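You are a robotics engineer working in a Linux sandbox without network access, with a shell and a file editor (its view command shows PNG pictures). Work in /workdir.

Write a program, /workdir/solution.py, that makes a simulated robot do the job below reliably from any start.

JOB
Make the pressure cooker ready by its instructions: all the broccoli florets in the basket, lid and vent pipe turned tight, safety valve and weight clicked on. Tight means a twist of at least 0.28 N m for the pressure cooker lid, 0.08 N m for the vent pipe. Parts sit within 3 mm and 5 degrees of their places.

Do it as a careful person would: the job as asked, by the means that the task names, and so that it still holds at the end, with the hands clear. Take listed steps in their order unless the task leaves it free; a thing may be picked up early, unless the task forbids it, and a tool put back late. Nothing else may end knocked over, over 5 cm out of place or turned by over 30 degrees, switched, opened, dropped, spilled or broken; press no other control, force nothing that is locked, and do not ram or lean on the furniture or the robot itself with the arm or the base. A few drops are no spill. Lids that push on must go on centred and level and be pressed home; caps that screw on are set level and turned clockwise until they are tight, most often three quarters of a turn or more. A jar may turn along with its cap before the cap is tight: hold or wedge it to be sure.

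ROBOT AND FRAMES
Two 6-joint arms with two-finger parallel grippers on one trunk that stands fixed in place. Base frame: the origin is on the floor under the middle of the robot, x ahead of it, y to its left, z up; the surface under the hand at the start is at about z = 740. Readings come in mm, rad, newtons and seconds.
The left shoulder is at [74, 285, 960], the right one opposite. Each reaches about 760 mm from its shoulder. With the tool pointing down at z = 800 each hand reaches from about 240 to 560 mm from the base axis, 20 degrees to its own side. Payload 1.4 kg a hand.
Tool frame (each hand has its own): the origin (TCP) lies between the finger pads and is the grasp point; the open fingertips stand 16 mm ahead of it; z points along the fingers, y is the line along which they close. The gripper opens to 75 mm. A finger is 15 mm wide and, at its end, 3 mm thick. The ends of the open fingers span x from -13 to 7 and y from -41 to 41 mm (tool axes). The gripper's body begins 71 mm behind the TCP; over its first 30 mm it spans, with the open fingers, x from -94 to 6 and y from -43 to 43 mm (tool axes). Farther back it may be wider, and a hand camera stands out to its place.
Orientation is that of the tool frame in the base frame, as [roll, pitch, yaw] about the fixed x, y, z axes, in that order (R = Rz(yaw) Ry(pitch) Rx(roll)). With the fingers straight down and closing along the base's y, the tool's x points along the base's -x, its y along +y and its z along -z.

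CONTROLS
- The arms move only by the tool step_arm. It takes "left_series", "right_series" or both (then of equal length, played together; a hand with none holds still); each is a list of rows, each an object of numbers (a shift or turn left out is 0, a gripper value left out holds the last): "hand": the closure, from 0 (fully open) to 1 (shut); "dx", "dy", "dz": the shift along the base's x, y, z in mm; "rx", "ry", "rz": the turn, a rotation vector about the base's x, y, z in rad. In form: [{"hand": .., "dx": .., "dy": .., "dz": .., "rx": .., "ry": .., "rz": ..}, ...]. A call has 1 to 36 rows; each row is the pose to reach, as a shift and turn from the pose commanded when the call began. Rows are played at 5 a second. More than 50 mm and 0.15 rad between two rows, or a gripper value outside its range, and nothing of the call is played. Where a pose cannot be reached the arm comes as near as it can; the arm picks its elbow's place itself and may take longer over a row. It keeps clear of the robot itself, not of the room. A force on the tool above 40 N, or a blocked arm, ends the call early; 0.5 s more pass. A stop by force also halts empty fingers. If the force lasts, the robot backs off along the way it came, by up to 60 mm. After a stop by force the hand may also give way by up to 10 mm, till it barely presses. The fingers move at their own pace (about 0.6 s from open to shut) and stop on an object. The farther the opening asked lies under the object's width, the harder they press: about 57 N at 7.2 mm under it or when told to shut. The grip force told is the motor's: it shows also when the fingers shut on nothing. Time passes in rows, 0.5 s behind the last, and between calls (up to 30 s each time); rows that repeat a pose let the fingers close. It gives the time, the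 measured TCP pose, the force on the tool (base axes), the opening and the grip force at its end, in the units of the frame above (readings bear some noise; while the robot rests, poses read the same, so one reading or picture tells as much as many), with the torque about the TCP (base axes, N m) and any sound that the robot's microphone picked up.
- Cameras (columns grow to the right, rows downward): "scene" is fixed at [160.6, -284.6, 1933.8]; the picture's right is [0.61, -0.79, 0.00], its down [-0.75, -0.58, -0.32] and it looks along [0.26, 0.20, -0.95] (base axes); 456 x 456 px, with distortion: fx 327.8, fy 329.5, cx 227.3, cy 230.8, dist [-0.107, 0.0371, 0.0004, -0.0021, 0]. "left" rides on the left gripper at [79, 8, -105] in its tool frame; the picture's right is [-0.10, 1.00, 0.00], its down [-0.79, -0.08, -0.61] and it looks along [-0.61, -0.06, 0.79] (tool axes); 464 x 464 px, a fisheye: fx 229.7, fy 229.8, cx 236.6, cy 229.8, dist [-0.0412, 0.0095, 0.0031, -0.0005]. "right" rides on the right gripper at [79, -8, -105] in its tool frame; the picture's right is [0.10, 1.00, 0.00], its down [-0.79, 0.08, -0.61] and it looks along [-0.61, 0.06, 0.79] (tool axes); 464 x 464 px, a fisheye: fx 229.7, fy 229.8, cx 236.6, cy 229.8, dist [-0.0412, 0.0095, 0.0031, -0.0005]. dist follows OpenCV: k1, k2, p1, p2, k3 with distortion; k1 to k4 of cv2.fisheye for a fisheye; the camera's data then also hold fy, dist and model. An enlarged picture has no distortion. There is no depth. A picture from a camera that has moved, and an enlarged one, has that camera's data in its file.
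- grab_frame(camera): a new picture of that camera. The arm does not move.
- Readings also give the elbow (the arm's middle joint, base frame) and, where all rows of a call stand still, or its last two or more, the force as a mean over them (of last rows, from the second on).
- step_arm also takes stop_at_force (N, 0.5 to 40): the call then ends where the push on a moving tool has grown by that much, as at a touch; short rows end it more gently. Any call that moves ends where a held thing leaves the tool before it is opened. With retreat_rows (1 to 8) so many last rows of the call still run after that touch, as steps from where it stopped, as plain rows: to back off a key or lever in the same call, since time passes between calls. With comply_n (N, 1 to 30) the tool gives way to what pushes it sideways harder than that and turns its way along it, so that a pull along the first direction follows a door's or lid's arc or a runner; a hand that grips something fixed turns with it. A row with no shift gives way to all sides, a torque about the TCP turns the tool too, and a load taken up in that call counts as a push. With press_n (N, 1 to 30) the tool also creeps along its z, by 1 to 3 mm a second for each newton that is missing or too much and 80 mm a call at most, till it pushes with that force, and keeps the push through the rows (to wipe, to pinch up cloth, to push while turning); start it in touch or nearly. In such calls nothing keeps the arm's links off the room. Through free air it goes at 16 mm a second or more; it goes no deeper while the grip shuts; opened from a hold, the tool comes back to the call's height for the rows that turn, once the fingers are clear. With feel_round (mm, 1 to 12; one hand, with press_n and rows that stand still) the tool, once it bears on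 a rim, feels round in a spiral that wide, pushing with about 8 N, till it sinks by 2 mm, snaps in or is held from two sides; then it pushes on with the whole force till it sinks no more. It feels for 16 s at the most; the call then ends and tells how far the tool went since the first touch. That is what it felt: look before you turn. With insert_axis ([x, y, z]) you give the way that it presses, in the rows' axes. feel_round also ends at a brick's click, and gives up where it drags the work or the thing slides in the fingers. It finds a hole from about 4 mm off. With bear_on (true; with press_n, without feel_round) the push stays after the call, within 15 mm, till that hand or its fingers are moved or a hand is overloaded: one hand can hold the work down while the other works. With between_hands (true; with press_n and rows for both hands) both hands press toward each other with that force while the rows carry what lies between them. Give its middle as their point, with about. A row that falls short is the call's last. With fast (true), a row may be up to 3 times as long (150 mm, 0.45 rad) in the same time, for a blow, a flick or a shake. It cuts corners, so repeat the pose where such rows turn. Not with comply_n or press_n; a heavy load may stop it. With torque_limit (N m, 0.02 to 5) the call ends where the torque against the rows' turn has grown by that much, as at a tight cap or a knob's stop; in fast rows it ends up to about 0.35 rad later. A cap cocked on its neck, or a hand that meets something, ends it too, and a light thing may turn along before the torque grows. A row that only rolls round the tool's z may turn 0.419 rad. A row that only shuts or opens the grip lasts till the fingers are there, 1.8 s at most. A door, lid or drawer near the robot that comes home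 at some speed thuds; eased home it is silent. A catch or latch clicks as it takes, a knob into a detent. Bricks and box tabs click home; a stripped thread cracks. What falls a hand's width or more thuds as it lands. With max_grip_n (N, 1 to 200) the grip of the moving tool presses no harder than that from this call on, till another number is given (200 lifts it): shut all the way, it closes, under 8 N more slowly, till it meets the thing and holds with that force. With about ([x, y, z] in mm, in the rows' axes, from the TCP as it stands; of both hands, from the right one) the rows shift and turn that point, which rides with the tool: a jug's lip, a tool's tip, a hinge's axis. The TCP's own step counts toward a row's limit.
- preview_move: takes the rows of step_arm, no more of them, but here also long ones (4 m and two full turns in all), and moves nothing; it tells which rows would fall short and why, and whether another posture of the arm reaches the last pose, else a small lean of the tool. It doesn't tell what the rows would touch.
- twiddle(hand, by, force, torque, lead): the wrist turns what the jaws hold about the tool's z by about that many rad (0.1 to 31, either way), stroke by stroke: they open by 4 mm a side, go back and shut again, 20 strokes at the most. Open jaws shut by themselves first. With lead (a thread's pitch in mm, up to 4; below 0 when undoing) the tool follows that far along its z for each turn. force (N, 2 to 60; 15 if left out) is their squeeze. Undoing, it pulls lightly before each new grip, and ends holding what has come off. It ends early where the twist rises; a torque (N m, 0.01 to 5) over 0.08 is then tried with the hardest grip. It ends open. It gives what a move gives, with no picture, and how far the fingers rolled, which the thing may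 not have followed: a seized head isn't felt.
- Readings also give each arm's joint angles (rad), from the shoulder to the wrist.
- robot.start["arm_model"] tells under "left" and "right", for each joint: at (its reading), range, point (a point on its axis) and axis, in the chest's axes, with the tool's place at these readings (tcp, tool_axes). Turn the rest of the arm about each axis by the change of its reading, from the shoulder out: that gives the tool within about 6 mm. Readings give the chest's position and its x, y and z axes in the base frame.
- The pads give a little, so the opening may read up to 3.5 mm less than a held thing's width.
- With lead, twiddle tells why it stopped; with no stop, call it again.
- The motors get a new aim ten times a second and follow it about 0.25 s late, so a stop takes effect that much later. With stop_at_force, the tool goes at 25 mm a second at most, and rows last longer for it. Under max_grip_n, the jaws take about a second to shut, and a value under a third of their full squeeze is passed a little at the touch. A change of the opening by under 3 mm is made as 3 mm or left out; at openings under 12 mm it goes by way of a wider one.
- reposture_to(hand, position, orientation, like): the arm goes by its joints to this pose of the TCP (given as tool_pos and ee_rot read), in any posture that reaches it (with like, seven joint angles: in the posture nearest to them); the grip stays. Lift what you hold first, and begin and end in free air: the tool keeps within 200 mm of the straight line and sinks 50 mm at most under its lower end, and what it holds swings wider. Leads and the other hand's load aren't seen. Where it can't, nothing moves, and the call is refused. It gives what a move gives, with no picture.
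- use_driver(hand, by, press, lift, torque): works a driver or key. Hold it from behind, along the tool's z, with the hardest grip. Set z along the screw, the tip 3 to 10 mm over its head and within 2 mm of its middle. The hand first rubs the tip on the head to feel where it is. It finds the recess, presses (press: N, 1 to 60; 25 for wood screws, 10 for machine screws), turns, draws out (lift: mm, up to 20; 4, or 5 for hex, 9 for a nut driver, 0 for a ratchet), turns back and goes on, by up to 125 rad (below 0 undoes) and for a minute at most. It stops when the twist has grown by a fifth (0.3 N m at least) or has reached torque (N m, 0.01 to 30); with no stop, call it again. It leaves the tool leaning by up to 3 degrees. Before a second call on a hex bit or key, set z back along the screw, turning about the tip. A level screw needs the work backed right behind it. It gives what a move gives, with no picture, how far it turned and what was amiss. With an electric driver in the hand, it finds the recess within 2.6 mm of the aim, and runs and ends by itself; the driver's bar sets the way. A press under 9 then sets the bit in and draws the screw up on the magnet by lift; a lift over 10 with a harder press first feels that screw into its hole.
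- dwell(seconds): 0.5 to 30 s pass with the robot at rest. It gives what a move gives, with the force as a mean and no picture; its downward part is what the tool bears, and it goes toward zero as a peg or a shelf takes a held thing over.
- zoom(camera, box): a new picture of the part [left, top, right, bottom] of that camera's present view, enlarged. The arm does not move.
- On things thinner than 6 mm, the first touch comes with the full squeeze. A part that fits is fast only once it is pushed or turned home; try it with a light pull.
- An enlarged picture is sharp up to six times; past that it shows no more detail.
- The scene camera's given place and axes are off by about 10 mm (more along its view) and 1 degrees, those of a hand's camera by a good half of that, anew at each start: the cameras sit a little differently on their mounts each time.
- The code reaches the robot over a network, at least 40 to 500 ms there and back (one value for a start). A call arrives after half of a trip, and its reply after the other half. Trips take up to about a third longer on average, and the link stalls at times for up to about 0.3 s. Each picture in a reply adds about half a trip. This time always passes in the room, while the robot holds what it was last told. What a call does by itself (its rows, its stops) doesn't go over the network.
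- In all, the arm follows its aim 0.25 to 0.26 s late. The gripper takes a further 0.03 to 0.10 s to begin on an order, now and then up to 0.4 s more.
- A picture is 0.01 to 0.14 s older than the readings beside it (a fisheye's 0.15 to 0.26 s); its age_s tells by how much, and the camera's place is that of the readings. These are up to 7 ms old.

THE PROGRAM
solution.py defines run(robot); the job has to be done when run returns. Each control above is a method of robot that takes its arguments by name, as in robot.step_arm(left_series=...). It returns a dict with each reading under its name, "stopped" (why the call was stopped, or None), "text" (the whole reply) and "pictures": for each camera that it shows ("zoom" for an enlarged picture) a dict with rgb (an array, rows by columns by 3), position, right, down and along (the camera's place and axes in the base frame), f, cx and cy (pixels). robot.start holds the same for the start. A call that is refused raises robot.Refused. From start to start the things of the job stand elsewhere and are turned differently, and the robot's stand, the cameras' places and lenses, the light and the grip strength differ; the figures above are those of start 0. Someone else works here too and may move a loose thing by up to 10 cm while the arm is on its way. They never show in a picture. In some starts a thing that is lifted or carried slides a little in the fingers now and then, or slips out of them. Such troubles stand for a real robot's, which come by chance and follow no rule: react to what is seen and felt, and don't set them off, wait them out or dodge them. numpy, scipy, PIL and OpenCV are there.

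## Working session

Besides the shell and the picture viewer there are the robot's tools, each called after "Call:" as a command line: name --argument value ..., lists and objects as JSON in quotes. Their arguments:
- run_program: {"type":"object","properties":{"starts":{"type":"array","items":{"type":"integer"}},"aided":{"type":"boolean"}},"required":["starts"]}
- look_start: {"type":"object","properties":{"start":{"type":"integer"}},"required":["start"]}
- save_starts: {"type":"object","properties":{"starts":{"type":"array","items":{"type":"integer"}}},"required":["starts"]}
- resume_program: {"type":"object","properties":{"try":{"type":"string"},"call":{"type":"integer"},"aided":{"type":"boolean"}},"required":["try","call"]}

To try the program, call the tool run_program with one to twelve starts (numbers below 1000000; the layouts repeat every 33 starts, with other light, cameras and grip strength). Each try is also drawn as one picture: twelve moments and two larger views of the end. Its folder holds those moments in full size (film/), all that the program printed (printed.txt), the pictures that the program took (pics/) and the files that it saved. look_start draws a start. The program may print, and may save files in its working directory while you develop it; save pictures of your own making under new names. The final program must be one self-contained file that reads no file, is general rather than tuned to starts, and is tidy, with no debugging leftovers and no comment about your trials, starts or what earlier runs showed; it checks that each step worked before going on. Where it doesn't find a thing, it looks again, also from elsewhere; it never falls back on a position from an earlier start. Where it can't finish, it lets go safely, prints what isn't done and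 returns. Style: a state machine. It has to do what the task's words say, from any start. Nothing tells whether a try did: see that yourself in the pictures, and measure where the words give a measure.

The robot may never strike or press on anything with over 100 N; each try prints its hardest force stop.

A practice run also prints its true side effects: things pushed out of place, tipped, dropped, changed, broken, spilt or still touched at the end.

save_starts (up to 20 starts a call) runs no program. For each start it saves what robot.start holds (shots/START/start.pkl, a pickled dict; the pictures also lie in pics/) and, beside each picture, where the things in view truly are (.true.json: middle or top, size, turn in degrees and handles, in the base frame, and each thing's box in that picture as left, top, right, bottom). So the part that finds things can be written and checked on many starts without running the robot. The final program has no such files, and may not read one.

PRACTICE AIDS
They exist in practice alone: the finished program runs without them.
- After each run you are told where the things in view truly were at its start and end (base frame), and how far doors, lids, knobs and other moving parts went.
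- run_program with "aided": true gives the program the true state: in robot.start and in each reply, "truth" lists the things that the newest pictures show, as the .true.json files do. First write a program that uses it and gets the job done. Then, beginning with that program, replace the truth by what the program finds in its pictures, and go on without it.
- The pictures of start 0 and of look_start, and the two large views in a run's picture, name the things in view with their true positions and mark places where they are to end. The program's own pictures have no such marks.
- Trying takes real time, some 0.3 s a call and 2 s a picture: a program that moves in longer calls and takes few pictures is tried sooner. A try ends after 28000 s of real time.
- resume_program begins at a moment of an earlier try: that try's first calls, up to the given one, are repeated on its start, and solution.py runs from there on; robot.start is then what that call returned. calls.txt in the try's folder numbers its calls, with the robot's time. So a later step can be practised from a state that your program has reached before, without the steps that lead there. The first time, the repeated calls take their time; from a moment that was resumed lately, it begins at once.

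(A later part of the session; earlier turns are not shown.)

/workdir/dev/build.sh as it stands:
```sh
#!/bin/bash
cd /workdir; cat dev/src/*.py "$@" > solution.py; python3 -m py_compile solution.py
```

```bash
cd /workdir && cat dev/src/70_bench.py
```

```text
# ---------------------------------------------------------------- finding, taking and setting down

# Azimuth (degrees), radius, height, pitch and roll (degrees) of the postures from which the table is searched.
LOOKOUTS = {"left": [(-35, 300, 250, 8, 0), (-20, 330, 220, 3, 60), (-12, 320, 240, 28, 0), (22, 310, 240, 20, 0),
                     (18, 330, 220, 3, -65)],
            "right": [(40, 300, 250, 8, 0), (15, 330, 220, 3, -60), (18, 320, 240, 28, 0), (-4, 300, 240, 12, 0),
                      (5, 330, 220, 3, 60)]}


class Bench:
    """The two arms and what they know of the table."""

    def __init__(self, robot):
        readings = dict(robot.start)
        self.left, self.right = self.arms = [Arm(robot, side, readings) for side in ("left", "right")]
        self.calibration, self.chart = Calibration(self.arms), None
        self.pot, self.lid, self.basket, self.trivet, self.ring = self.big = [Pot(), Lid(), Basket(), Trivet(), Ring()]
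        self.pipe, self.valve, self.weight, self.florets = Pipe(), Valve(), Weight(), [Floret() for _ in range(3)]
        self.things = self.big + [self.pipe, self.valve, self.weight] + self.florets
        self.ring.level = TABLE + 15

    def room(self, *without):
        if self.chart is None:
            return Room(None, [[(520, 50, SOLID, 400, TABLE + 120)]])
        held = [arm.held for arm in self.arms]
        return Room(self.chart, [thing.obstacles() for thing in self.things
                                 if thing.frame is not None and thing not in without and thing not in held])

    def park(self, arm):
        """Draw the arm up and swing it out to its own side, as far as the wall allows."""
        azimuths = [45] if arm is self.left else [-5] if self.chart is None else [-45, -35, -25, -15, -5]
        tools = np.array([arm.reach.tool([rad(azimuth), 250, 220, 0.1, 0, 0]) for azimuth in azimuths])
        tool = tools[np.argmax(np.minimum(arm.clearance(self.room(), tools, hand_shape(FULL_OPENING)), 50))]
        if gap(arm.tool, tool)[0] > 30:
            arm.travel(tool, self.room())

    def use(self, arm):
        self.park(self.right if arm is self.left else self.left)

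    def look_about(self, arm, swing=0.0):
        """Go from lookout to lookout and give a picture at each."""
        self.use(arm)
        for azimuth, radius, height, pitch, roll in LOOKOUTS[arm.side]:
            posture = [rad(azimuth + swing), radius, height, rad(pitch), 0, rad(roll)]
            arm.travel(arm.reach.tool(posture), self.room(), FULL_OPENING)
            yield arm.view()

    def survey(self, swing):
        """Calibrate both hands, chart the table and find the things on it."""
        views = []
        for arm in self.arms:
            own, fingers = zip(*[(view, arm.finger_view()) for view in self.look_about(arm, swing)])
            if not arm.calibrate_camera(fingers):
                raise Trouble("the %s camera does not make out its fingers" % arm.side)
            for view in own:
                view.aim()
            arm.table_tint = table_tint(own)
            views += own
        self.calibration = Calibration(self.arms)
        for thing in self.big:
            sightings = round_sightings(thing, views)
            if not sightings:
                raise Trouble("the %s is not to be seen" % thing.name)
            for _, _, view, found in sightings:
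                self.calibration.add(view, found.frame, thing, thing.level)
        self.calibration.solve(4)
        for view in views:
            view.aim()
        for thing in self.big:
            thing.frame = thing.find_turn(views, pose([*self.calibration.marks[thing.mark], thing.level]))
            thing.fitted = True
        self.chart = Chart(views, self.big[:4], self.ring.place)
        for thing in self.things[len(self.big):]:
            self.pick_out(thing, views)

    def pick_out(self, thing, views):
        """Find roughly where a thing stands on the table. True if these pictures show it."""
        if thing.small:
            covers = [self.pot, self.lid, self.basket] + [self.ring] * (thing is self.weight)
            claimed = [other.place for other in self.things
                       if other is not thing and other.name == thing.name and other.frame is not None]
            places = [place for place in small_sightings(thing, views, covers, self.chart)
                      if all(flat_distance(place, other) > 30 for other in claimed)]
            levels = [self.chart.level(place) for place in places]
            if not places and self.lid.frame is not None:
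                levels = [self.lid.place[2] + 25]
                places = [place for view in views for place, _ in blobs(view, thing, levels[0] + thing.pivot)
                          if 28 < flat_distance(place, self.lid.place) < 85 and norm(place - view.eye) < 350]
            if not places:
                return False
            thing.level = levels[0]
            frame = pose([*places[0][:2], thing.level])
        else:
            others = [other for other in self.big[1:] if other.name != thing.name and other.frame is not None
                      and flat_distance(other.place, self.pot.place) > self.pot.radius]
            sightings = round_sightings(thing, views, others)
            if not sightings:
                return False
            _, _, view, found = max(sightings, key=lambda one: one[1])
            frame = thing.find_turn([view], found.frame)
        thing.frame, thing.mark, thing.fitted = frame, object(), not thing.small
        return True

    def search(self, arm, thing):
        """Look for a thing that is not where it was: from here, from higher up, then from all the lookouts."""
        if self.pick_out(thing, [arm.view()]):
            return
        arm.travel(arm.drawn_in(raised(arm.tool, max(TABLE + 230 - arm.tool[2, 3], 0))), self.room(), FULL_OPENING)
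        if self.pick_out(thing, [arm.view()]):
            return
        for swing in (0, 8):
            for other in sorted(self.arms, key=lambda one: one is not arm):
                if self.pick_out(thing, list(self.look_about(other, swing))):
                    return
        raise Trouble("the %s is nowhere to be seen" % thing.name)

    def sight(self, arm, thing, spread):
        """Measure a thing at rest that is thought to be within that spread of its frame. True if it is there."""
        view = arm.close_view(thing.middle, thing.top / 2 + 12 + 1.5 * spread) if thing.small else arm.view()
        frame = thing.measure(view, spread)
        if frame is None:
            return False
        if flat_distance(frame[:3, 3], thing.place) > 20:
            thing.mark = object()
        if thing.bands and tilt_of(frame) < rad(4) and abs(frame[2, 3] - thing.level) < 10:
            local = inverse(view.camera) @ frame
            self.calibration.add(view, frame, thing, thing.level)
            self.calibration.solve(1)
            view.aim()
            frame = view.camera @ local
        thing.frame, thing.fitted = frame, True
        return True

    def inspect(self, thing):
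        """Get a close look at a thing of which only the place is known."""
        for _ in range(4):
            if thing.frame is None:
                self.search(self.left, thing)
            if thing.fitted:
                return
            tools = pose(thing.middle) @ np.array([grip(np.zeros(3), 80, lean, yaw) for lean in (0, 20, 40)
                                                   for yaw in range(0, 360, 20)])
            costs = np.array([effort(arm, tools, self.room(), FULL_OPENING) for arm in self.arms])
            side, index = np.unravel_index(costs.argmin(), costs.shape)
            if costs.min() == np.inf:
                raise Trouble("the %s is out of reach" % thing.name)
            self.use(self.arms[side])
            self.arms[side].travel(tools[index], self.room(), FULL_OPENING)
            if not self.sight(self.arms[side], thing, 22):
                self.search(self.arms[side], thing)
        if not thing.fitted:
            raise Trouble("the %s cannot be made out" % thing.name)

    def grasp(self, arm, thing, tool):
        """Steer the fingers to that pose on the thing and shut them. False if it turned out to be elsewhere."""
        self.use(arm)
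        arm.travel(arm.drawn_in(backed(tool, HOVER)), self.room(), thing.opening)
        for back, spread in ((NEAR, 15), (0, 6)):
            before = thing.frame
            if not self.sight(arm, thing, spread):
                arm.line(arm.drawn_in(raised(arm.tool, 50)))
                self.search(arm, thing)
                return False
            moved = thing.motion_since(before) @ tool
            length, angle = gap(moved, tool)
            if length > 1.2 * spread or angle > rad(15):
                arm.line(arm.drawn_in(raised(arm.tool, back)))
                return False
            tool = moved
            lift = thing.small * max(thing.bottom + 2.2 - apply(tool, fingertips(thing.opening))[:, 2].min(), 0)
            arm.settle(backed(raised(tool, lift), back), thing.speed)
        there = gap(arm.tool, raised(tool, lift))[0] < 7
        if there:
            arm.shut(thing.squeeze)
            thing.mark = object()
        if not there or not thing.width[0] < arm.opening < thing.width[1]:
            arm.failures.append(tool)
            self.let_go(arm, thing.opening)
            raise Trouble("the fingers missed the " + thing.name)
        arm.held, arm.hold, arm.lifted = thing, inverse(raised(tool, lift)) @ thing.frame, False
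        return True

    def take(self, arm, thing, tool):
        if not self.grasp(arm, thing, tool):
            return False
        arm.lifted = True
        arm.steer(arm.drawn_in(raised(arm.tool, 30)), 50.0)
        self.check_hold(arm)
        return True

    def check_hold(self, arm, view=None):
        """See that the thing is still in the hand, and how it sits there."""
        thing = arm.held
        thing.frame = arm.tool @ arm.hold
        if arm.opening < thing.width[0]:
            raise Trouble("the %s slipped out of the fingers" % thing.name)
        if thing.edges:
            view = view or (arm.close_view(thing.middle, thing.top / 2 + 16) if thing.small else arm.view())
            pinch, across = apply(arm.tool, 8 * UP), arm.tool[:3, 1]
            fits = [fit(view, thing.edges, turned(thing.frame, turn(swing * across), pinch),
                        leeway_in_hand(arm.tool, 3, 0.06), 6, thing.pivot) for swing in (0, -0.08, 0.08, -0.2, 0.2)]
            found = max(fits, key=lambda one: one.score - 0.2 * gap(one.frame, thing.frame)[1])
            if found.score > thing.least_score:
                thing.frame, arm.hold = found.frame, inverse(arm.tool) @ found.frame

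    def easiest(self, arm, frames):
        """Of the frames that the held thing might get, the one that suits the arm best."""
        cost = effort(arm, frames @ inverse(arm.hold), self.room(), arm.held.release)
        return frames[np.argmin(np.where(cost < np.inf, cost, 1000 - arm.slack(frames @ inverse(arm.hold))))]

    def let_go(self, arm, opening, rise=45.0):
        if arm.held:
            arm.held.frame, arm.held = arm.tool @ arm.hold, None
        arm.set_opening(opening, max_grip_n=200)
        arm.line(arm.drawn_in(raised(arm.tool, rise)), 60.0)

    def set_down(self, arm, frame, level):
        thing = arm.held
        frame = self.easiest(arm, spun(frame, [0, np.pi] if is_lying(frame) else thing.symmetry))
        arm.travel(arm.drawn_in(raised(frame, 25) @ inverse(arm.hold)), self.room())
        self.check_hold(arm)
        arm.settle(raised(frame, 10) @ inverse(arm.hold), 50.0)
        arm.steer(raised(frame, -1) @ inverse(arm.hold), 20.0)
        self.let_go(arm, thing.release)
        thing.frame, thing.level = frame, level

    def put_aside(self, arm):
        """Set down what the hand holds, on a free spot near by."""
        thing, room = arm.held, self.room()
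        thing.frame = arm.tool @ arm.hold
        choices = [(effort(arm, thing.stances(frame) @ inverse(arm.hold), room, thing.release).min() + against
                    + flat_distance(spot[:3, 3], thing.place) / 50, frame, spot[2, 3])
                   for spot, against in free_spots(thing, room, [arm.reach.foot], NO_POSTS) for frame in thing.rests(spot)]
        cost, frame, level = min(choices, key=lambda choice: choice[0], default=(np.inf, None, None))
        if cost == np.inf:
            raise Trouble("there is nowhere to set the %s down" % thing.name)
        self.set_down(arm, frame, level)

    def free_hand(self, arm):
        """After trouble: set down what is still held, or note where it was lost, and back off."""
        thing = arm.held
        if thing is not None and arm.lifted:
            arm.shut(thing.squeeze)
            if arm.opening > thing.width[0]:
                arm.line(arm.drawn_in(raised(arm.tool, 25)), 40.0)
                return self.put_aside(arm)
            frame, arm.held = arm.tool @ arm.hold, None
            thing.level = self.chart.level(frame[:3, 3])
            thing.frame, thing.fitted = shifted(levelled(frame), (thing.level - frame[2, 3]) * UP), False
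        if arm.held or arm.clearance(self.room(), arm.tool[None], arm.shape())[0] < 20:
            self.let_go(arm, min(arm.opening + 12, FULL_OPENING))

    def pull_lid_nearer(self):
        arm, lid = self.left, FarLid()
        lid.frame = self.lid.frame
        tool, shift = plan_pull(lid, arm, self.room(self.lid))
        try:
            if self.grasp(arm, lid, tool):
                arm.line(shifted(arm.tool, shift), 16.0)
                lid.frame, arm.held = arm.tool @ arm.hold, None
                arm.set_opening(lid.release, max_grip_n=200)
                arm.steer(backed(arm.tool, NEAR), 40.0)
                arm.steer(raised(arm.tool, 70), 60.0)
                if not self.sight(arm, lid, 20):
                    self.search(arm, lid)
        finally:
            self.lid.frame, self.lid.mark = lid.frame, object()

    def fetch(self, thing, goal=None, keep_off=None):
        """Get a thing into the left hand with a grip that suits the goal, or else just off the ground to keep off."""
        for _ in range(10):
            self.inspect(thing)
            move = plan_move(thing, self.arms, self.room(thing), goal, keep_off)
            if move is None and thing is self.lid:
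                self.pull_lid_nearer()
            elif move is None:
                raise Trouble("there is no way to take the " + thing.name)
            elif self.take(move.arm, thing, move.tool):
                if move.spot:
                    self.set_down(move.arm, *move.spot)
                if not move.spot or keep_off is not None:
                    return
        raise Trouble("the %s could not be got hold of" % thing.name)
```

```bash
cd /workdir && sed -n 1,260p dev/src/80_job.py
```

```text
# ---------------------------------------------------------------- the job's states

TRIVET_SEAT, BASKET_SEAT, RING_SEAT, LID_SEAT = 5.0, 30.0, 110.0, 108.0
PIPE_SEAT, VALVE_SEAT, WEIGHT_SEAT = STUD - 9.5 * UP, SOCKET - 7 * UP, STUD + 6 * UP
STEPS = {"put_trivet": "trivet in the pot", "put_basket": "basket on the trivet", "put_florets": "florets in the basket",
         "put_ring": "sealing ring on the pot", "put_lid": "lid on the pot", "tighten_lid": "lid turned tight",
         "put_pipe": "vent pipe turned tight", "put_valve": "safety valve clicked on", "put_weight": "weight clicked on"}
SECOND_LOOKS = rad([0, 70, 70])
MOST_TROUBLES = 8


class Job(Bench):
    """Each state does a step, checks it and names the state that comes next."""

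    def __init__(self, robot):
        super().__init__(robot)
        self.troubles, self.undone = collections.Counter(), list(STEPS)
        self.way, self.pot_placed, self.aboard, self.greens = None, False, set(), np.zeros((0, 2))

    def next_step(self, done=None):
        self.undone = [step for step in self.undone if step != done]
        return self.undone[0] if self.undone else "finish"

    def look_around(self):
        self.survey((0, 8, -8)[sum(self.troubles.values()) % 3])
        return "draw_lid"

    def draw_lid(self):
        """Pull a far lid within reach while the pot is not yet under the arm."""
        arm, lid = self.left, self.lid
        for _ in range(6):
            farther = shifted(lid.frame, 15 * toward(arm.reach.bearing(lid.place)))
            if arm.reach.distance(lid.place) < 640 or taking_effort(arm, lid, farther, self.room(lid)) < np.inf:
                return "clear_way"
            self.pull_lid_nearer()
        raise Trouble("the lid does not come within reach")

    def loose(self):
        return [thing for thing in self.things[1:] if thing.frame is not None and thing not in self.aboard]

    def clear_way(self):
        """Set aside what stands in the pot's way, or could not be taken once the pot is in its place."""
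        self.way, in_the_way = plan_way(self.pot, self.left.reach.foot, self.chart, self.loose())
        pot = [[*self.way[-1], SOLID, self.pot.radius + 12, TABLE + self.pot.top]]
        for thing in self.loose():
            room = Room(self.chart, [self.room(thing, self.pot).posts, pot])
            if thing not in in_the_way and all(taking_effort(arm, thing, thing.frame, room) == np.inf for arm in self.arms):
                in_the_way.append(thing)
        print("   way", self.way[-1], self.left.reach.distance(self.way[-1]), [one.name for one in in_the_way])
        keep_off = np.array([[*point, SOLID, 100, 0] for point in self.way] + [[*self.way[-1], SOLID, 145, 0]])
        for thing in in_the_way:
            self.fetch(thing, keep_off=keep_off)
        return "slide_pot"

    def slide_pot(self):
        arm, pot = self.left, self.pot
        for attempt in range(7):
            self.pot_placed = flat_distance(pot.place, self.way[-1]) < 14 + 4 * attempt
            if self.pot_placed:
                return self.next_step()
            way = self.way[min(np.argmin(np.linalg.norm(self.way - pot.place[:2], axis=1)) + 1, len(self.way) - 1):]
            swing = wrap(2 * (arm.reach.bearing(way[-1]) - heading(pot.frame[:, 0]))) / 2
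            frames = np.array([pot.frame] + [shifted(turned(pot.frame, turn(share * swing * UP)), [*(point - pot.place[:2]), 0])
                                             for point, share in zip(way, np.linspace(0, 1, len(way) + 1)[1:])])
            grips, drawbacks, _ = (np.array(part) for part in zip(*pot.grips()))
            grips = (spun(np.eye(4), ALL_ROUND)[:, None] @ grips).reshape(-1, 4, 4)
            tools = frames[:, None] @ grips
            costs = effort(arm, tools, self.room(pot), pot.opening)
            reached = np.sum(np.cumsum(costs, 0) < np.inf, 0)
            pulling = np.mean(np.sum(unit(np.diff(frames[:, :2, 3], axis=0))[:, None]
                                     * unit(tools[1:, :, :2, 3] - frames[1:, None, :2, 3]), 2), 0)
            total = (costs[0] + np.mean(np.where(costs < np.inf, costs, 25), 0) + np.tile(drawbacks, len(ALL_ROUND))
                     - 4 * pulling + np.where(reached > 1, 0, np.inf))
            best = total.argmin()
            if total[best] == np.inf:
                raise Trouble("the pot is out of reach")
            if self.grasp(arm, pot, tools[0, best]):
                tools = frames[:reached[best]] @ inverse(frames[0]) @ arm.tool
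                arm.follow(list(tools), 60.0)
                lag = (tools[-1] - arm.tool)[:3, 3] * [1, 1, 0]
                print("   lag", lag, arm.force)
                for sign in (1, -0.7):
                    arm.steer(shifted(arm.tool, sign * lag), 40.0)
                    print("   lag", (tools[-1] - arm.tool)[:3, 3], arm.force)
                self.let_go(arm, pot.release, 60)
                view = self.look_into_pot(15)
                pot.frame = pot.find_turn([view], pot.frame)
        raise Trouble("the pot does not come to its place")

    def move_pot(self, frame):
        for thing in self.aboard:
            thing.frame = frame @ inverse(self.pot.frame) @ thing.frame
        self.pot.frame = frame

    def over_pot(self, thing):
        return thing.frame is not None and flat_distance(thing.place, self.pot.place) < self.pot.radius

    def handiest(self, tools, room, opening, turn_by=0.0):
        """Of those poses, one that suits the left arm and is turned by about that angle from its present one."""
        angles = np.array([gap(tool, self.left.tool)[1] for tool in tools])
        return tools[np.argmin(effort(self.left, tools, room, opening) + 3 * np.abs(angles - turn_by))]

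    def look_down(self, place, turn_by=0.0):
        """A picture from straight over that place."""
        arm, room = self.left, self.room()
        tool = self.handiest(spun(pose(place), ALL_ROUND) @ grip([60, 0, 0], 85, 0), room, FULL_OPENING, turn_by)
        self.use(arm)
        arm.travel(arm.drawn_in(tool), room, FULL_OPENING)
        return arm.view()

    def look_into_pot(self, spread=8, turn_by=0.0):
        """A picture from over the pot's middle, with the pot measured in it."""
        for _ in range(3):
            view = self.look_down(self.pot.middle, turn_by)
            frame = self.pot.measure(view, spread)
            if frame is not None:
                self.move_pot(frame)
                return view
            before, spread = self.pot.frame, 15
            self.search(self.left, self.pot)
            frame, self.pot.frame = self.pot.frame, before
            self.move_pot(frame)
        raise Trouble("the pot cannot be made out")

    def find_in_pot(self, thing, height, spread):
        """Measure a round thing that should lie at that height in the pot, if need be from several sides."""
        for turn_by in SECOND_LOOKS:
            view = self.look_into_pot(turn_by=turn_by)
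            thing.frame = shifted(thing.frame, (self.pot.place[2] + height - thing.place[2]) * UP)
            frame = thing.measure_in_pot(view, 15 if turn_by else spread)
            if frame is not None:
                thing.frame = frame
                return inverse(self.pot.frame) @ frame
        thing.frame = None
        raise Trouble("the %s is not in the pot" % thing.name)

    def sight_pot(self):
        """Measure the pot past the thing in the left hand."""
        view = self.left.view()
        self.check_hold(self.left, view)
        frame = self.pot.measure(view.past(self.left.held), 4)
        if frame is None:
            raise Trouble("the pot is not where it was")
        return frame

    def bring_to_pot(self, thing, seats, drop):
        """Set a thing on one of those seats in the pot's frame, letting go that high over it."""
        arm, pot = self.left, self.pot
        self.fetch(thing, pot.frame @ raised(seats, max(drop, 0)))
        seat = raised(inverse(pot.frame) @ self.easiest(arm, pot.frame @ raised(seats, drop)), -drop)
        depth = max(pot.top - seat[2, 3], 10)
        arm.travel(arm.drawn_in(pot.frame @ raised(seat, depth + 14) @ inverse(arm.hold)), self.room())
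        for _ in range(3):
            self.move_pot(self.sight_pot())
            goal = pot.frame @ raised(seat, depth + 8)
            miss = flat_distance(apply(inverse(goal), thing.place), (0, 0))
            arm.settle(goal @ inverse(arm.hold), 40.0)
            if miss < 1.2:
                break
        if depth > 20:
            arm.settle(pot.frame @ raised(seat, depth / 2) @ inverse(arm.hold), 40.0)
        return self.leave_in_pot(thing, pot.frame @ raised(seat, drop) @ inverse(arm.hold))

    def leave_in_pot(self, thing, tool):
        arm = self.left
        arm.line(tool, 25.0, stop_at_force=14)
        if arm.opening < thing.width[0] or gap(arm.tool, tool)[0] > 8:
            raise Trouble("the %s did not get to its seat" % thing.name)
        tool = arm.tool
        self.let_go(arm, thing.release, self.under_brim(tool))
        return tool

    def under_brim(self, tool):
        """How far the tool has to rise to be clear of the pot."""
        return max(self.pot.place[2] + self.pot.top + 35 - tool[2, 3], 30)

    def put_in_pot(self, thing, height, drop, play):
        """Seat a round thing in the pot, and shift it until it is seen to be in the middle, within that play."""
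        arm, pot = self.left, self.pot
        tool = None if self.over_pot(thing) else self.bring_to_pot(thing, spun(pose(height * UP), ALL_ROUND), drop)
        for _ in range(5):
            local = self.find_in_pot(thing, height, 15 if tool is None else 5)
            print("   seated", thing.name, local[:3, 3], np.degrees(tilt_of(local)))
            if norm(local[:2, 3]) < play and tilt_of(local) < rad(3) and abs(local[2, 3] - height) < 6:
                return self.aboard.add(thing)
            if tool is None:
                tools = (thing.stances(raised(thing.frame, max(drop, 0)))[:, None]
                         @ np.array([one for one, _, unfitness in thing.grips() if not unfitness])).reshape(-1, 4, 4)
                tool = tools[effort(arm, tools, self.room(thing), thing.release).argmin()]
            arm.travel(arm.drawn_in(raised(tool, self.under_brim(tool))), self.room(thing), thing.release)
            arm.settle(raised(tool, 1 if drop < 0 else -0.5), 50.0)
            arm.shut(thing.squeeze)
            shift = -pot.frame[:3, :2] @ local[:2, 3]
            arm.held, arm.hold, arm.lifted = thing, inverse(arm.tool) @ thing.frame, False
            tool = shifted(arm.tool, shift)
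            arm.steer(raised(arm.tool, 4), 20.0)
            arm.settle(raised(tool, 4), 20.0, 0.4)
            tool = self.leave_in_pot(thing, raised(tool, -1 if drop < 0 else 0.5))
        raise Trouble("the %s does not sit in the middle of the pot" % thing.name)

    def put_trivet(self):
        self.put_in_pot(self.trivet, TRIVET_SEAT, -1.0, 1.9)
        return self.next_step("put_trivet")

    def put_basket(self):
        self.put_in_pot(self.basket, BASKET_SEAT, -1.0, 1.6)
        return self.next_step("put_basket")

    def greens_in_basket(self):
        """The points of a 2 mm grid in the pot's frame at which the basket shows broccoli."""
        view = self.look_into_pot()
        grid = np.mgrid[-70:71:2, -70:71:2, BASKET_SEAT + 24:BASKET_SEAT + 25].T.reshape(-1, 3)
        grid = grid[np.hypot(grid[:, 0], grid[:, 1]) < 64]
        tint = tints(view.sample(view.sharp, view.project(apply(self.pot.frame, grid)))) - self.left.table_tint
        return grid[Floret.coloured(tint), :2]

    def put_florets(self):
        floret = next((one for one in self.florets if one not in self.aboard), None)
        if floret is None:
            return self.next_step("put_florets")
        if not self.over_pot(floret):
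            ahead = self.left.reach.bearing(self.pot.place) - heading(self.pot.frame[:, 0])
            slots = spun(np.eye(4), ahead + rad([0, 115, -115, 130, -130, 90, -90, 150, -150, 60, -60, 180, 30, -30]))
            slots = slots @ pose([-33, 0, BASKET_SEAT + 3])
            crowding = [np.sum(np.linalg.norm(self.greens - slot[:2, 3], axis=1) < 27) // 8 for slot in slots]
            self.bring_to_pot(floret, spun(np.eye(4), rad([-6, 0, 6])) @ slots[np.argmin(crowding)], 10.0)
        before, self.greens = self.greens, self.greens_in_basket()
        print("   greens", len(self.greens) * 4)
        if 4 * (len(self.greens) - len(before)) < Floret.area[0]:
            floret.frame, floret.fitted = None, False
            raise Trouble("the floret is not in the basket")
        self.aboard.add(floret)
        return "put_florets"

    def put_ring(self):
        self.put_in_pot(self.ring, RING_SEAT, 2.5, 2.4)
        return self.next_step("put_ring")

    def put_lid(self):
        if not self.over_pot(self.lid):
            self.lower_lid()
        before = self.pot.frame
        self.lid.level = before[2, 3] + LID_SEAT
        self.lid.frame = shifted(self.lid.frame, (self.lid.level - self.lid.place[2]) * UP)
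        self.look_at_lid()
        local = inverse(before) @ self.lid.frame
        if norm(local[:2, 3]) < 6 and local[2, 3] < LID_SEAT + 4.5 and tilt_of(local) < rad(2.5):
            return self.next_step("put_lid")
        self.move_pot(before)
        self.fetch(self.lid, keep_off=self.pot.obstacles())
        self.undone.insert(0, "put_ring")
        raise Trouble("the lid lay askew")

    def lower_lid(self):
        arm, pot, lid = self.left, self.pot, self.lid
        seats = spun(pose(LID_SEAT * UP), ALL_ROUND)
        self.fetch(lid, pot.frame @ seats)
        seat = inverse(pot.frame) @ self.easiest(arm, pot.frame @ seats)
```

```bash
cd /workdir && sed -n 260,500p dev/src/80_job.py; cat dev/dbg.py; cat dev/mk.sh
```

```text
        seat = inverse(pot.frame) @ self.easiest(arm, pot.frame @ seats)
        tool = pot.frame @ raised(seat, 35) @ inverse(arm.hold)
        aside = np.array([shifted(tool, side * tool[:3, 1]) for side in (-120, 120)])
        arm.travel(aside[np.argmin(effort(arm, aside, self.room(), lid.release))], self.room())
        frame = self.sight_pot()
        print("   pot past lid", frame[:3, 3] - pot.place)
        if flat_distance(frame[:3, 3], pot.place) > 4:
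            self.move_pot(frame)
        arm.travel(pot.frame @ raised(seat, 30) @ inverse(arm.hold), self.room())
        self.check_hold(arm)
        arm.settle(pot.frame @ raised(seat, 16) @ inverse(arm.hold), 30.0, 0.6)
        arm.line(pot.frame @ raised(seat, -2) @ inverse(arm.hold), 12.0, stop_at_force=14)
        height = apply(inverse(pot.frame), (arm.tool @ arm.hold)[:3, 3])[2]
        print("   lid down at", height, arm.force, arm.stopped)
        if arm.opening < lid.width[0] or height > LID_SEAT + 4.5:
            raise Trouble("the lid does not go down over the rim")
        self.let_go(arm, lid.release)

    def look_at_lid(self):
        """Measure the lid on the pot from above."""
        lid = self.lid
        for _ in range(3):
            view = self.look_down(lid.middle + 20 * UP)
            frame = lid.measure(view, 12)
            if frame is not None:
                lid.frame = lid.find_turn([view], frame)
                self.move_pot(shifted(self.pot.frame, (lid.place - self.pot.place) * [1, 1, 0]))
                print("   lid", lid.place - self.pot.place, np.degrees(tilt_of(lid.frame)), np.degrees(heading(lid.frame[:, 0])))
                return
            self.search(self.left, lid)
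        raise Trouble("the lid cannot be made out")

    def wound_back(self, thing, opening):
        """The upright grip on a thing that leaves the wrist most room to turn it clockwise, and that room."""
        arm = self.left
        tools = spun(levelled(thing.frame), rad(np.arange(0, 360, 5))) @ thing.grip(0)
        free = effort(arm, tools, self.room(thing), opening) < np.inf
        room = np.array([np.argmin(np.r_[np.roll(free, -index - 1)[::-1], False]) for index in range(len(free))])
        if room.max() < 6:
            raise Trouble("there is no room to turn the " + thing.name)
        return tools[room.argmax()], rad(5) * (room.max() - 1)

    def tighten(self, thing, torque, press, step, least_turn, most_turn):
        """Turn a thing clockwise, stroke by stroke, until it twice resists with that torque. True if it does."""
        arm, last = self.left, thing.wound + most_turn
        for _ in range(30):
            tool, room = self.wound_back(thing, thing.opening)
            if not self.grasp(arm, thing, tool):
                raise Trouble("the %s is not where it was" % thing.name)
            frame = thing.frame
            made = arm.twist(thing.place, room - rad(15), step, press_n=press, torque_limit=torque)
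            print("   twisted", np.degrees(made), np.degrees(room), np.degrees(thing.wound + made))
            if "torque" in str(arm.stopped):
                firmer = 1.0 if thing.wound + made > least_turn else 1.4
                made += arm.twist(thing.place, rad(15), rad(1.5), press_n=press, torque_limit=firmer * torque)
                print("   again", np.degrees(made))
            tight = "torque" in str(arm.stopped)
            self.let_go(arm, thing.release, 30)
            thing.frame, thing.wound = spun(frame, [-made])[0], thing.wound + made
            if tight or thing.wound > last:
                break
        return tight

    def tighten_lid(self):
        if not any(self.tighten(self.lid, torque, 28, rad(4), rad(50), rad(240)) for torque in (0.45, 0.36)):
            raise Trouble("the lid does not get tight")
        self.look_at_lid()
        return self.next_step("tighten_lid")

    def sight_lid(self, *covers):
        frame = self.lid.measure(self.left.view().past(*covers), 8)
        if frame is None:
            raise Trouble("the lid is not where it was")
        self.lid.frame = frame

    def line_up(self, thing, mark, edges, mouth):
        """Hold a fitting over the mouth of its seat, by pictures that show both it and a mark on the lid.

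        Mark and mouth are frames on the lid. Gives the fitting's frame at the mouth.
        """
        arm, lid = self.left, self.lid
        arm.travel(lid.frame @ raised(mouth, 19) @ inverse(arm.hold), self.room())
        thing.frame = arm.tool @ arm.hold
        self.sight_lid(thing)
        for _ in range(6):
            view = arm.close_view(apply(lid.frame @ mouth, 14 * UP), 30)
            self.check_hold(arm, view)
            found = fit(view.past(thing), edges, lid.frame @ mark, leeway(2.5, 0.4, 0.004, 0.15), 3)
            if found.score > 0.27 and found.seen > 0.3:
                swing = heading(apply(inverse(lid.frame), found.place)) - heading(mark[:3, 3])
                lid.frame = spun(lid.frame, [swing])[0]
                lid.frame = shifted(lid.frame, found.place - (lid.frame @ mark)[:3, 3])
            miss = inverse(lid.frame @ mouth) @ thing.frame
            print("   miss", miss[:3, 3], np.degrees(miss[:2, 2]), round(found.score, 2))
            if norm(miss[:2, 3]) < 0.7 and tilt_of(miss) < rad(1.5):
                break
            arm.steer(lid.frame @ raised(mouth, 15) @ inverse(arm.hold), 20.0)
        return lid.frame @ mouth

    def put_on_lid(self, thing, mark, edges, mouth, depth):
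        """Fetch a fitting and slide it that deep onto its seat, of which the mouth is a point on the lid."""
        arm, lid = self.left, self.lid
        mouths = spun(pose(mouth), ALL_ROUND)
        self.fetch(thing, lid.frame @ raised(mouths, -depth))
        clicks = arm.clicks
        mouth = raised(inverse(lid.frame) @ self.easiest(arm, lid.frame @ raised(mouths, -depth)), depth)
        for attempt in range(4):
            goal = self.line_up(thing, mark, edges, mouth)
            arm.settle(raised(goal, 3) @ inverse(arm.hold), 20.0, 0.6, 2)
            if attempt:
                arm.line(goal @ inverse(arm.hold), 10.0)
                arm.play([arm.tool] * 3, press_n=8, feel_round=3)
            else:
                arm.line(raised(goal, -depth) @ inverse(arm.hold), 10.0, stop_at_force=12)
            thing.frame = arm.tool @ arm.hold
            self.sight_lid(thing)
            self.check_hold(arm)
            local = apply(inverse(lid.frame @ mouth), thing.place)
            say(arm, "on lid %s" % local)
            if local[2] < -depth / 2 and norm(local[:2]) < 3:
                thing.clicked = arm.clicks > clicks
                return self.let_go(arm, thing.release, 30)
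            arm.line(raised(arm.tool, 15), 20.0)
        raise Trouble("the %s does not go onto its seat" % thing.name)

    def sits_on_lid(self, thing, seat, above):
        """Whether a look from close by shows the fitting upright on that point of the lid, or up to so much above."""
        arm, lid = self.left, self.lid
        if not self.over_pot(thing):
            return False
        axes = levelled(thing.frame)[:3, :3]
        for turn_by in SECOND_LOOKS:
            thing.frame = pose(apply(lid.frame, seat), axes)
            tool = self.handiest(spun(thing.frame, ALL_ROUND) @ thing.grip(0), self.room(thing), thing.opening, turn_by)
            arm.travel(raised(tool, 36), self.room(), thing.opening)
            self.sight_lid()
            thing.frame = pose(apply(lid.frame, seat + above / 2 * UP), axes)
            view = arm.close_view(thing.middle, 30)
            found = max((fit(view, thing.edges, frame, leeway(1.5, 1 + above / 2, 0.02, 0.2), 4, thing.pivot)
                         for frame in spun(thing.frame, thing.twists)), key=lambda one: one.score)
            local = apply(inverse(lid.frame), found.place) - seat
            print("   sits", thing.name, local, np.degrees(tilt_of(found.frame)), round(found.score, 2))
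            if found.score > thing.least_score and norm(local[:2]) < 3 and -3.5 < local[2] < above + 2.5:
                thing.frame, thing.level, thing.fitted = found.frame, found.place[2], True
                return True
        if not thing.clicked and thing.wound < np.pi:
            thing.frame, thing.fitted = None, False
        return False

    def mount(self, thing, seat, above, mark, edges, mouth, depth):
        """See to it that a fitting stands on its seat, or up to so much above it."""
        if not self.sits_on_lid(thing, seat, above) and not thing.clicked and thing.wound < np.pi:
            thing.wound = 0.0
            self.put_on_lid(thing, mark, edges, mouth, depth)
            if not self.sits_on_lid(thing, seat, above):
                raise Trouble("the %s does not stand on its seat" % thing.name)

    def put_pipe(self):
        self.mount(self.pipe, PIPE_SEAT, 5, pose(STUD), stud_edges, STUD, 5.3)
        if not self.tighten(self.pipe, 0.12, 5, rad(8), rad(720), rad(2000)):
            raise Trouble("the vent pipe does not get tight")
        self.look_at_lid()
        if not self.sits_on_lid(self.pipe, PIPE_SEAT, 0):
            raise Trouble("the vent pipe is not screwed down")
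        return self.next_step("put_pipe")

    def click_on(self, thing, seat):
        """Press a fitting home with the shut fingertips, and listen for its click."""
        arm = self.left
        tools = spun(levelled(thing.frame), ALL_ROUND) @ grip([1, 0, thing.top], FINGERTIP, 0)
        tool, clicks = self.handiest(tools, self.room(thing), 0.0), arm.clicks
        arm.travel(raised(tool, 14), self.room(), 0.0)
        arm.settle(raised(tool, 4), 20.0, 0.7)
        arm.line(tool, 10.0)
        for force in (20, 30, 30):
            arm.play([arm.tool] * 12, press_n=force)
            say(arm, "pressed")
            thing.clicked |= arm.clicks > clicks
            if thing.clicked:
                break
        arm.line(raised(tool, 15), 20.0)
        if not self.sits_on_lid(thing, seat, 0) or not thing.clicked:
            raise Trouble("the %s has not clicked on" % thing.name)

    def put_valve(self):
        self.mount(self.valve, VALVE_SEAT, 3, pose(SOCKET), socket_edges, SOCKET, 4.5)
        self.click_on(self.valve, VALVE_SEAT)
        return self.next_step("put_valve")

    def put_weight(self):
        pipe = pose(PIPE_SEAT, levelled(inverse(self.lid.frame) @ self.pipe.frame)[:3, :3])
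        self.mount(self.weight, WEIGHT_SEAT, 4, pipe, pipe_edges, PIPE_SEAT + self.pipe.top * UP, 13.0)
        self.click_on(self.weight, WEIGHT_SEAT)
        return self.next_step("put_weight")

    def recover(self):
        """Free the hands, see where the pot is now, and take up the work again."""
        for arm in self.arms:
            self.free_hand(arm)
        if self.chart is None:
            return "look_around"
        if "put_lid" not in self.undone:
            self.look_at_lid()
        elif not self.over_pot(self.lid):
            if not self.pot_placed:
                return "clear_way" if self.way is not None or self.troubles["put_trivet"] > 3 else "draw_lid"
            self.look_into_pot()
            if "put_ring" in self.undone and flat_distance(self.pot.place, self.way[-1]) > 25:
                return "clear_way"
        return self.next_step()

    def finish(self):
        """Bring the hands clear and tell how far the job has got."""
        for arm in self.arms:
            with contextlib.suppress(Trouble):
                self.free_hand(arm)
            with contextlib.suppress(Trouble):
                self.park(arm)
        print("Not done: " + ", ".join(STEPS[step] for step in self.undone) if self.undone else "Done.")
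        return None


def carry_out(job, state):
    while state is not None:
        try:
            state = getattr(job, state)()
        except Trouble as trouble:
            print("Trouble: %s." % trouble)
            job.troubles[job.next_step()] += 1
            state = "recover" if job.troubles[job.next_step()] < MOST_TROUBLES else "finish"


def run(robot):
    carry_out(Job(robot), "look_around")


# ---- development only
import io, os, pickle, time
np.set_printoptions(precision=1, suppress=True, linewidth=200)
LOG, TAG, TRUTH, CALLS = [], [''], {}, [0]
VERBOSE = 1
import builtins
_out = open('debug.txt', 'w')
def print(*a):
    builtins.print(*a, file=_out, flush=True)
    if a and isinstance(a[0], str) and a[0].startswith(('Not done', 'Done', '**', 'Trouble')): builtins.print(*a)
_call, _fit, _view = Arm.call, fit, Arm.view
def _logged_call(self, control, **arguments):
    reply = _call(self, control, **arguments)
    CALLS[0] += 1
    if reply.get('stopped'): print('   !! stopped', self.side, reply['stopped'])
    odd = [l for l in reply.get('text', '').split('\n') if l.strip() and not l.startswith(('stops so far', 'left_', 'right_', 'chest', 't:', 'taken', 'left joints', 'right joints', 'truth', 'stopped in')) and control not in ('zoom', 'grab_frame')]
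    if odd: print('   ~~', odd)
    if 'pictures' in reply and len(reply['pictures']):
        p = dict(list(reply['pictures'].values())[0])
        p['rgb'] = cv2.imencode('.png', p['rgb'])[1]
        LOG.append(dict(tag=TAG[0], side=self.side, pic=p, tool=self.reading, mount=self.mount.copy(), errors=self.errors.copy(), opening=self.opening, t=reply.get('t'),
                        q=self.readings.get(self.side + '_joint angles'), truth=reply.get('truth'), fits=[], call=CALLS[0], tint=self.table_tint))
    return reply
Arm.call = _logged_call
def _logged_view(self, box=None):
    view = _view(self, box); view.index = len(LOG) - 1
    return view
Arm.view = _logged_view
def true_near(view, frame, name):
    ts = [t for t in LOG[view.index]['truth'] or [] if name.split()[-1] == t['name'].split()[-1]]
    return min(ts, key=lambda t: norm(np.array(t['centre']) - frame[:3, 3]), default=None)
def fit(view, model, guess, information, search=0.0, height=0.0):
    f = _fit(view, model, guess, information, search, height)
    if TAG[0] != 'look_around' and hasattr(view, 'index') and view.index < len(LOG):
        rows = model(apply(inverse(f.frame), view.eye)); u = view.project(apply(f.frame, rows[:, :3]))
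        name = getattr(model, '__name__', '?').replace('_edges', '')
        LOG[view.index]['fits'].append(dict(name=name, pixels=u[view.shows(u)], score=f.score, frame=f.frame, guess=guess))
        if VERBOSE and (f.score > .45 or len(LOG[view.index]['fits']) < 2):
            t = true_near(view, f.frame, name)
            extra = ''
            if t:
                c = apply(f.frame, [0, 0, t['size'][2] / 2]); extra = 'true %s y%.0f t%.0f err %s' % (t['centre'], t['yaw'], t['tilt'], c - t['centre'])
            print('   #%d %s s%.2f v%.2f at %s tilt %s d %s %s' % (view.index, name, f.score, f.seen, f.place, np.degrees(f.frame[:2, 2]), f.place - guess[:3, 3], extra))
    return f
def save_log():
    pickle.dump(LOG, open('log.pkl', 'wb'))
class _P(pickle.Pickler):
    def persistent_id(self, o):
        if o is self.robot: return 'robot'
        if isinstance(o, type) and globals().get(o.__name__) is o and o.__module__ == __name__: return o.__name__
class _U(pickle.Unpickler):
    def persistent_load(self, k): return self.robot if k == 'robot' else globals()[k]
def dump(robot, job, state):
    with open('state_%03d_%s.pkl' % (CALLS[0], state), 'wb') as f:
        p = _P(f); p.robot = robot; p.dump((job, state, CALLS[0]))
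def resume(robot, path):
    u = _U(open(path, 'rb')); u.robot = robot
    job, state, CALLS[0] = u.load()
    print('   resume gap', gap(job.left.reading, pose(robot.start['left_tool_pos'], job.left.reading[:3, :3]))[0])
    job.left.readings.update({k: v for k, v in robot.start.items() if k.startswith(('left_', 'right_'))})
    state = RESUME[1] or state
    return job, state
def _wrap_state(name):
    method = getattr(Job, name)
    def state(self):
        TAG[0] = name; dump(self.left.robot, self, name)
        print('==', name, 'call', CALLS[0], 'cpu %.0f' % time.process_time())
        if name == STOP_AT[0]: raise SystemExit
        return method(self)
    setattr(Job, name, state)
STOP_AT = [None]
for _n in [n for n, v in list(vars(Job).items()) if callable(v) and v.__code__.co_argcount == 1 and any(('"%s"' % n) in l for l in open('/workdir/dev/src/80_job.py'))]: _wrap_state(_n)
_plan_move = plan_move
def plan_move(thing, *a, **k):
    m = _plan_move(thing, *a, **k)
    if m is None: print('   plan', thing.name, None); return m
    print('   plan %s: %s cost %.1f lean %.0f roll %.0f spot %s' % (thing.name, m.arm.side, m.cost, np.degrees(np.arccos(-m.tool[2, 2])), np.degrees(m.arm.reach.posture(m.tool)[5]), m.spot and (m.spot[0][:3, 3], 'lying' * int(is_lying(m.spot[0])))))
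    return m
_shut = Arm.shut
def _logged_shut(self, squeeze):
    a = self.tool; _shut(self, squeeze)
    print('   shut %.1f force %.1f moved %s F %s' % (self.opening, self.readings[self.side + '_gripper_force'], self.tool[:3, 3] - a[:3, 3], self.force))
Arm.shut = _logged_shut
_run = run
RESUME = [None, None]
def run(robot):
    try:
        if RESUME[0]:
            job, state = resume(robot, RESUME[0])
            if 'carry_out' in globals(): carry_out(job, state)
            else:
                while state != 'stop': state = getattr(job, state)()
        else: _run(robot)
    except SystemExit: pass
    except Exception:
        import traceback; print(' ', traceback.format_exc()); print('**', traceback.format_exc()[-300:])
    finally: save_log()

_fm = Floret.measure
def _floret_measure(self, view, spread):
    f = _fm(self, view, spread)
    t = f is not None and true_near(view, f, 'floret')
    print('   #%d floret' % view.index, None if f is None else (f[:3, 3], round(np.degrees(heading(f[:, 0])))), t and (t['centre'], t['yaw'] + 90, t['tilt'], apply(inverse(f), t['centre'])))
    if f is not None: LOG[view.index]['fits'].append(dict(name='floret', pixels=view.project(apply(f, [(x, 0, 21) for x in range(-38, 13, 2)] + [(0, y, 21) for y in range(-23, 24, 2)])), score=1, frame=f))
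    return f
Floret.measure = _floret_measure


def say(arm,tag):
    print('  ',tag,'z %.1f'%arm.tool[2,3],arm.tool[:2,3],'F',arm.force,'T',np.array(arm.readings[arm.side+'_wrist_torque'])*1000,'roll %.0f'%np.degrees(arm.reach.posture(arm.tool)[5]),'open %.1f'%arm.opening)
def truth(arm,*names):
    arm.view(); print('   truth',[(t['name'].split()[-1],t['centre'],t['yaw'],t['tilt']) for t in LOG[-1]['truth'] or [] if t['name'].split()[-1] in names])
MOST_TROUBLES = 4
_call2 = Arm.call
def _capped(self, control, **a):
    if CALLS[0] > CAP[0]: print('** call cap'); raise SystemExit
    return _call2(self, control, **a)
CAP = [1000]
Arm.call = _capped
#!/bin/bash
# mk.sh [stop_state|-] [resume pickle] : development build
cd /workdir; { [ -n "$1" ] && [ "$1" != - ] && echo "STOP_AT[0]='$1'"; [ -n "$2" ] && echo "RESUME[0]='$(realpath $2)'"; true; } > tmp/opt.py
dev/build.sh dev/dbg.py tmp/opt.py $3
```

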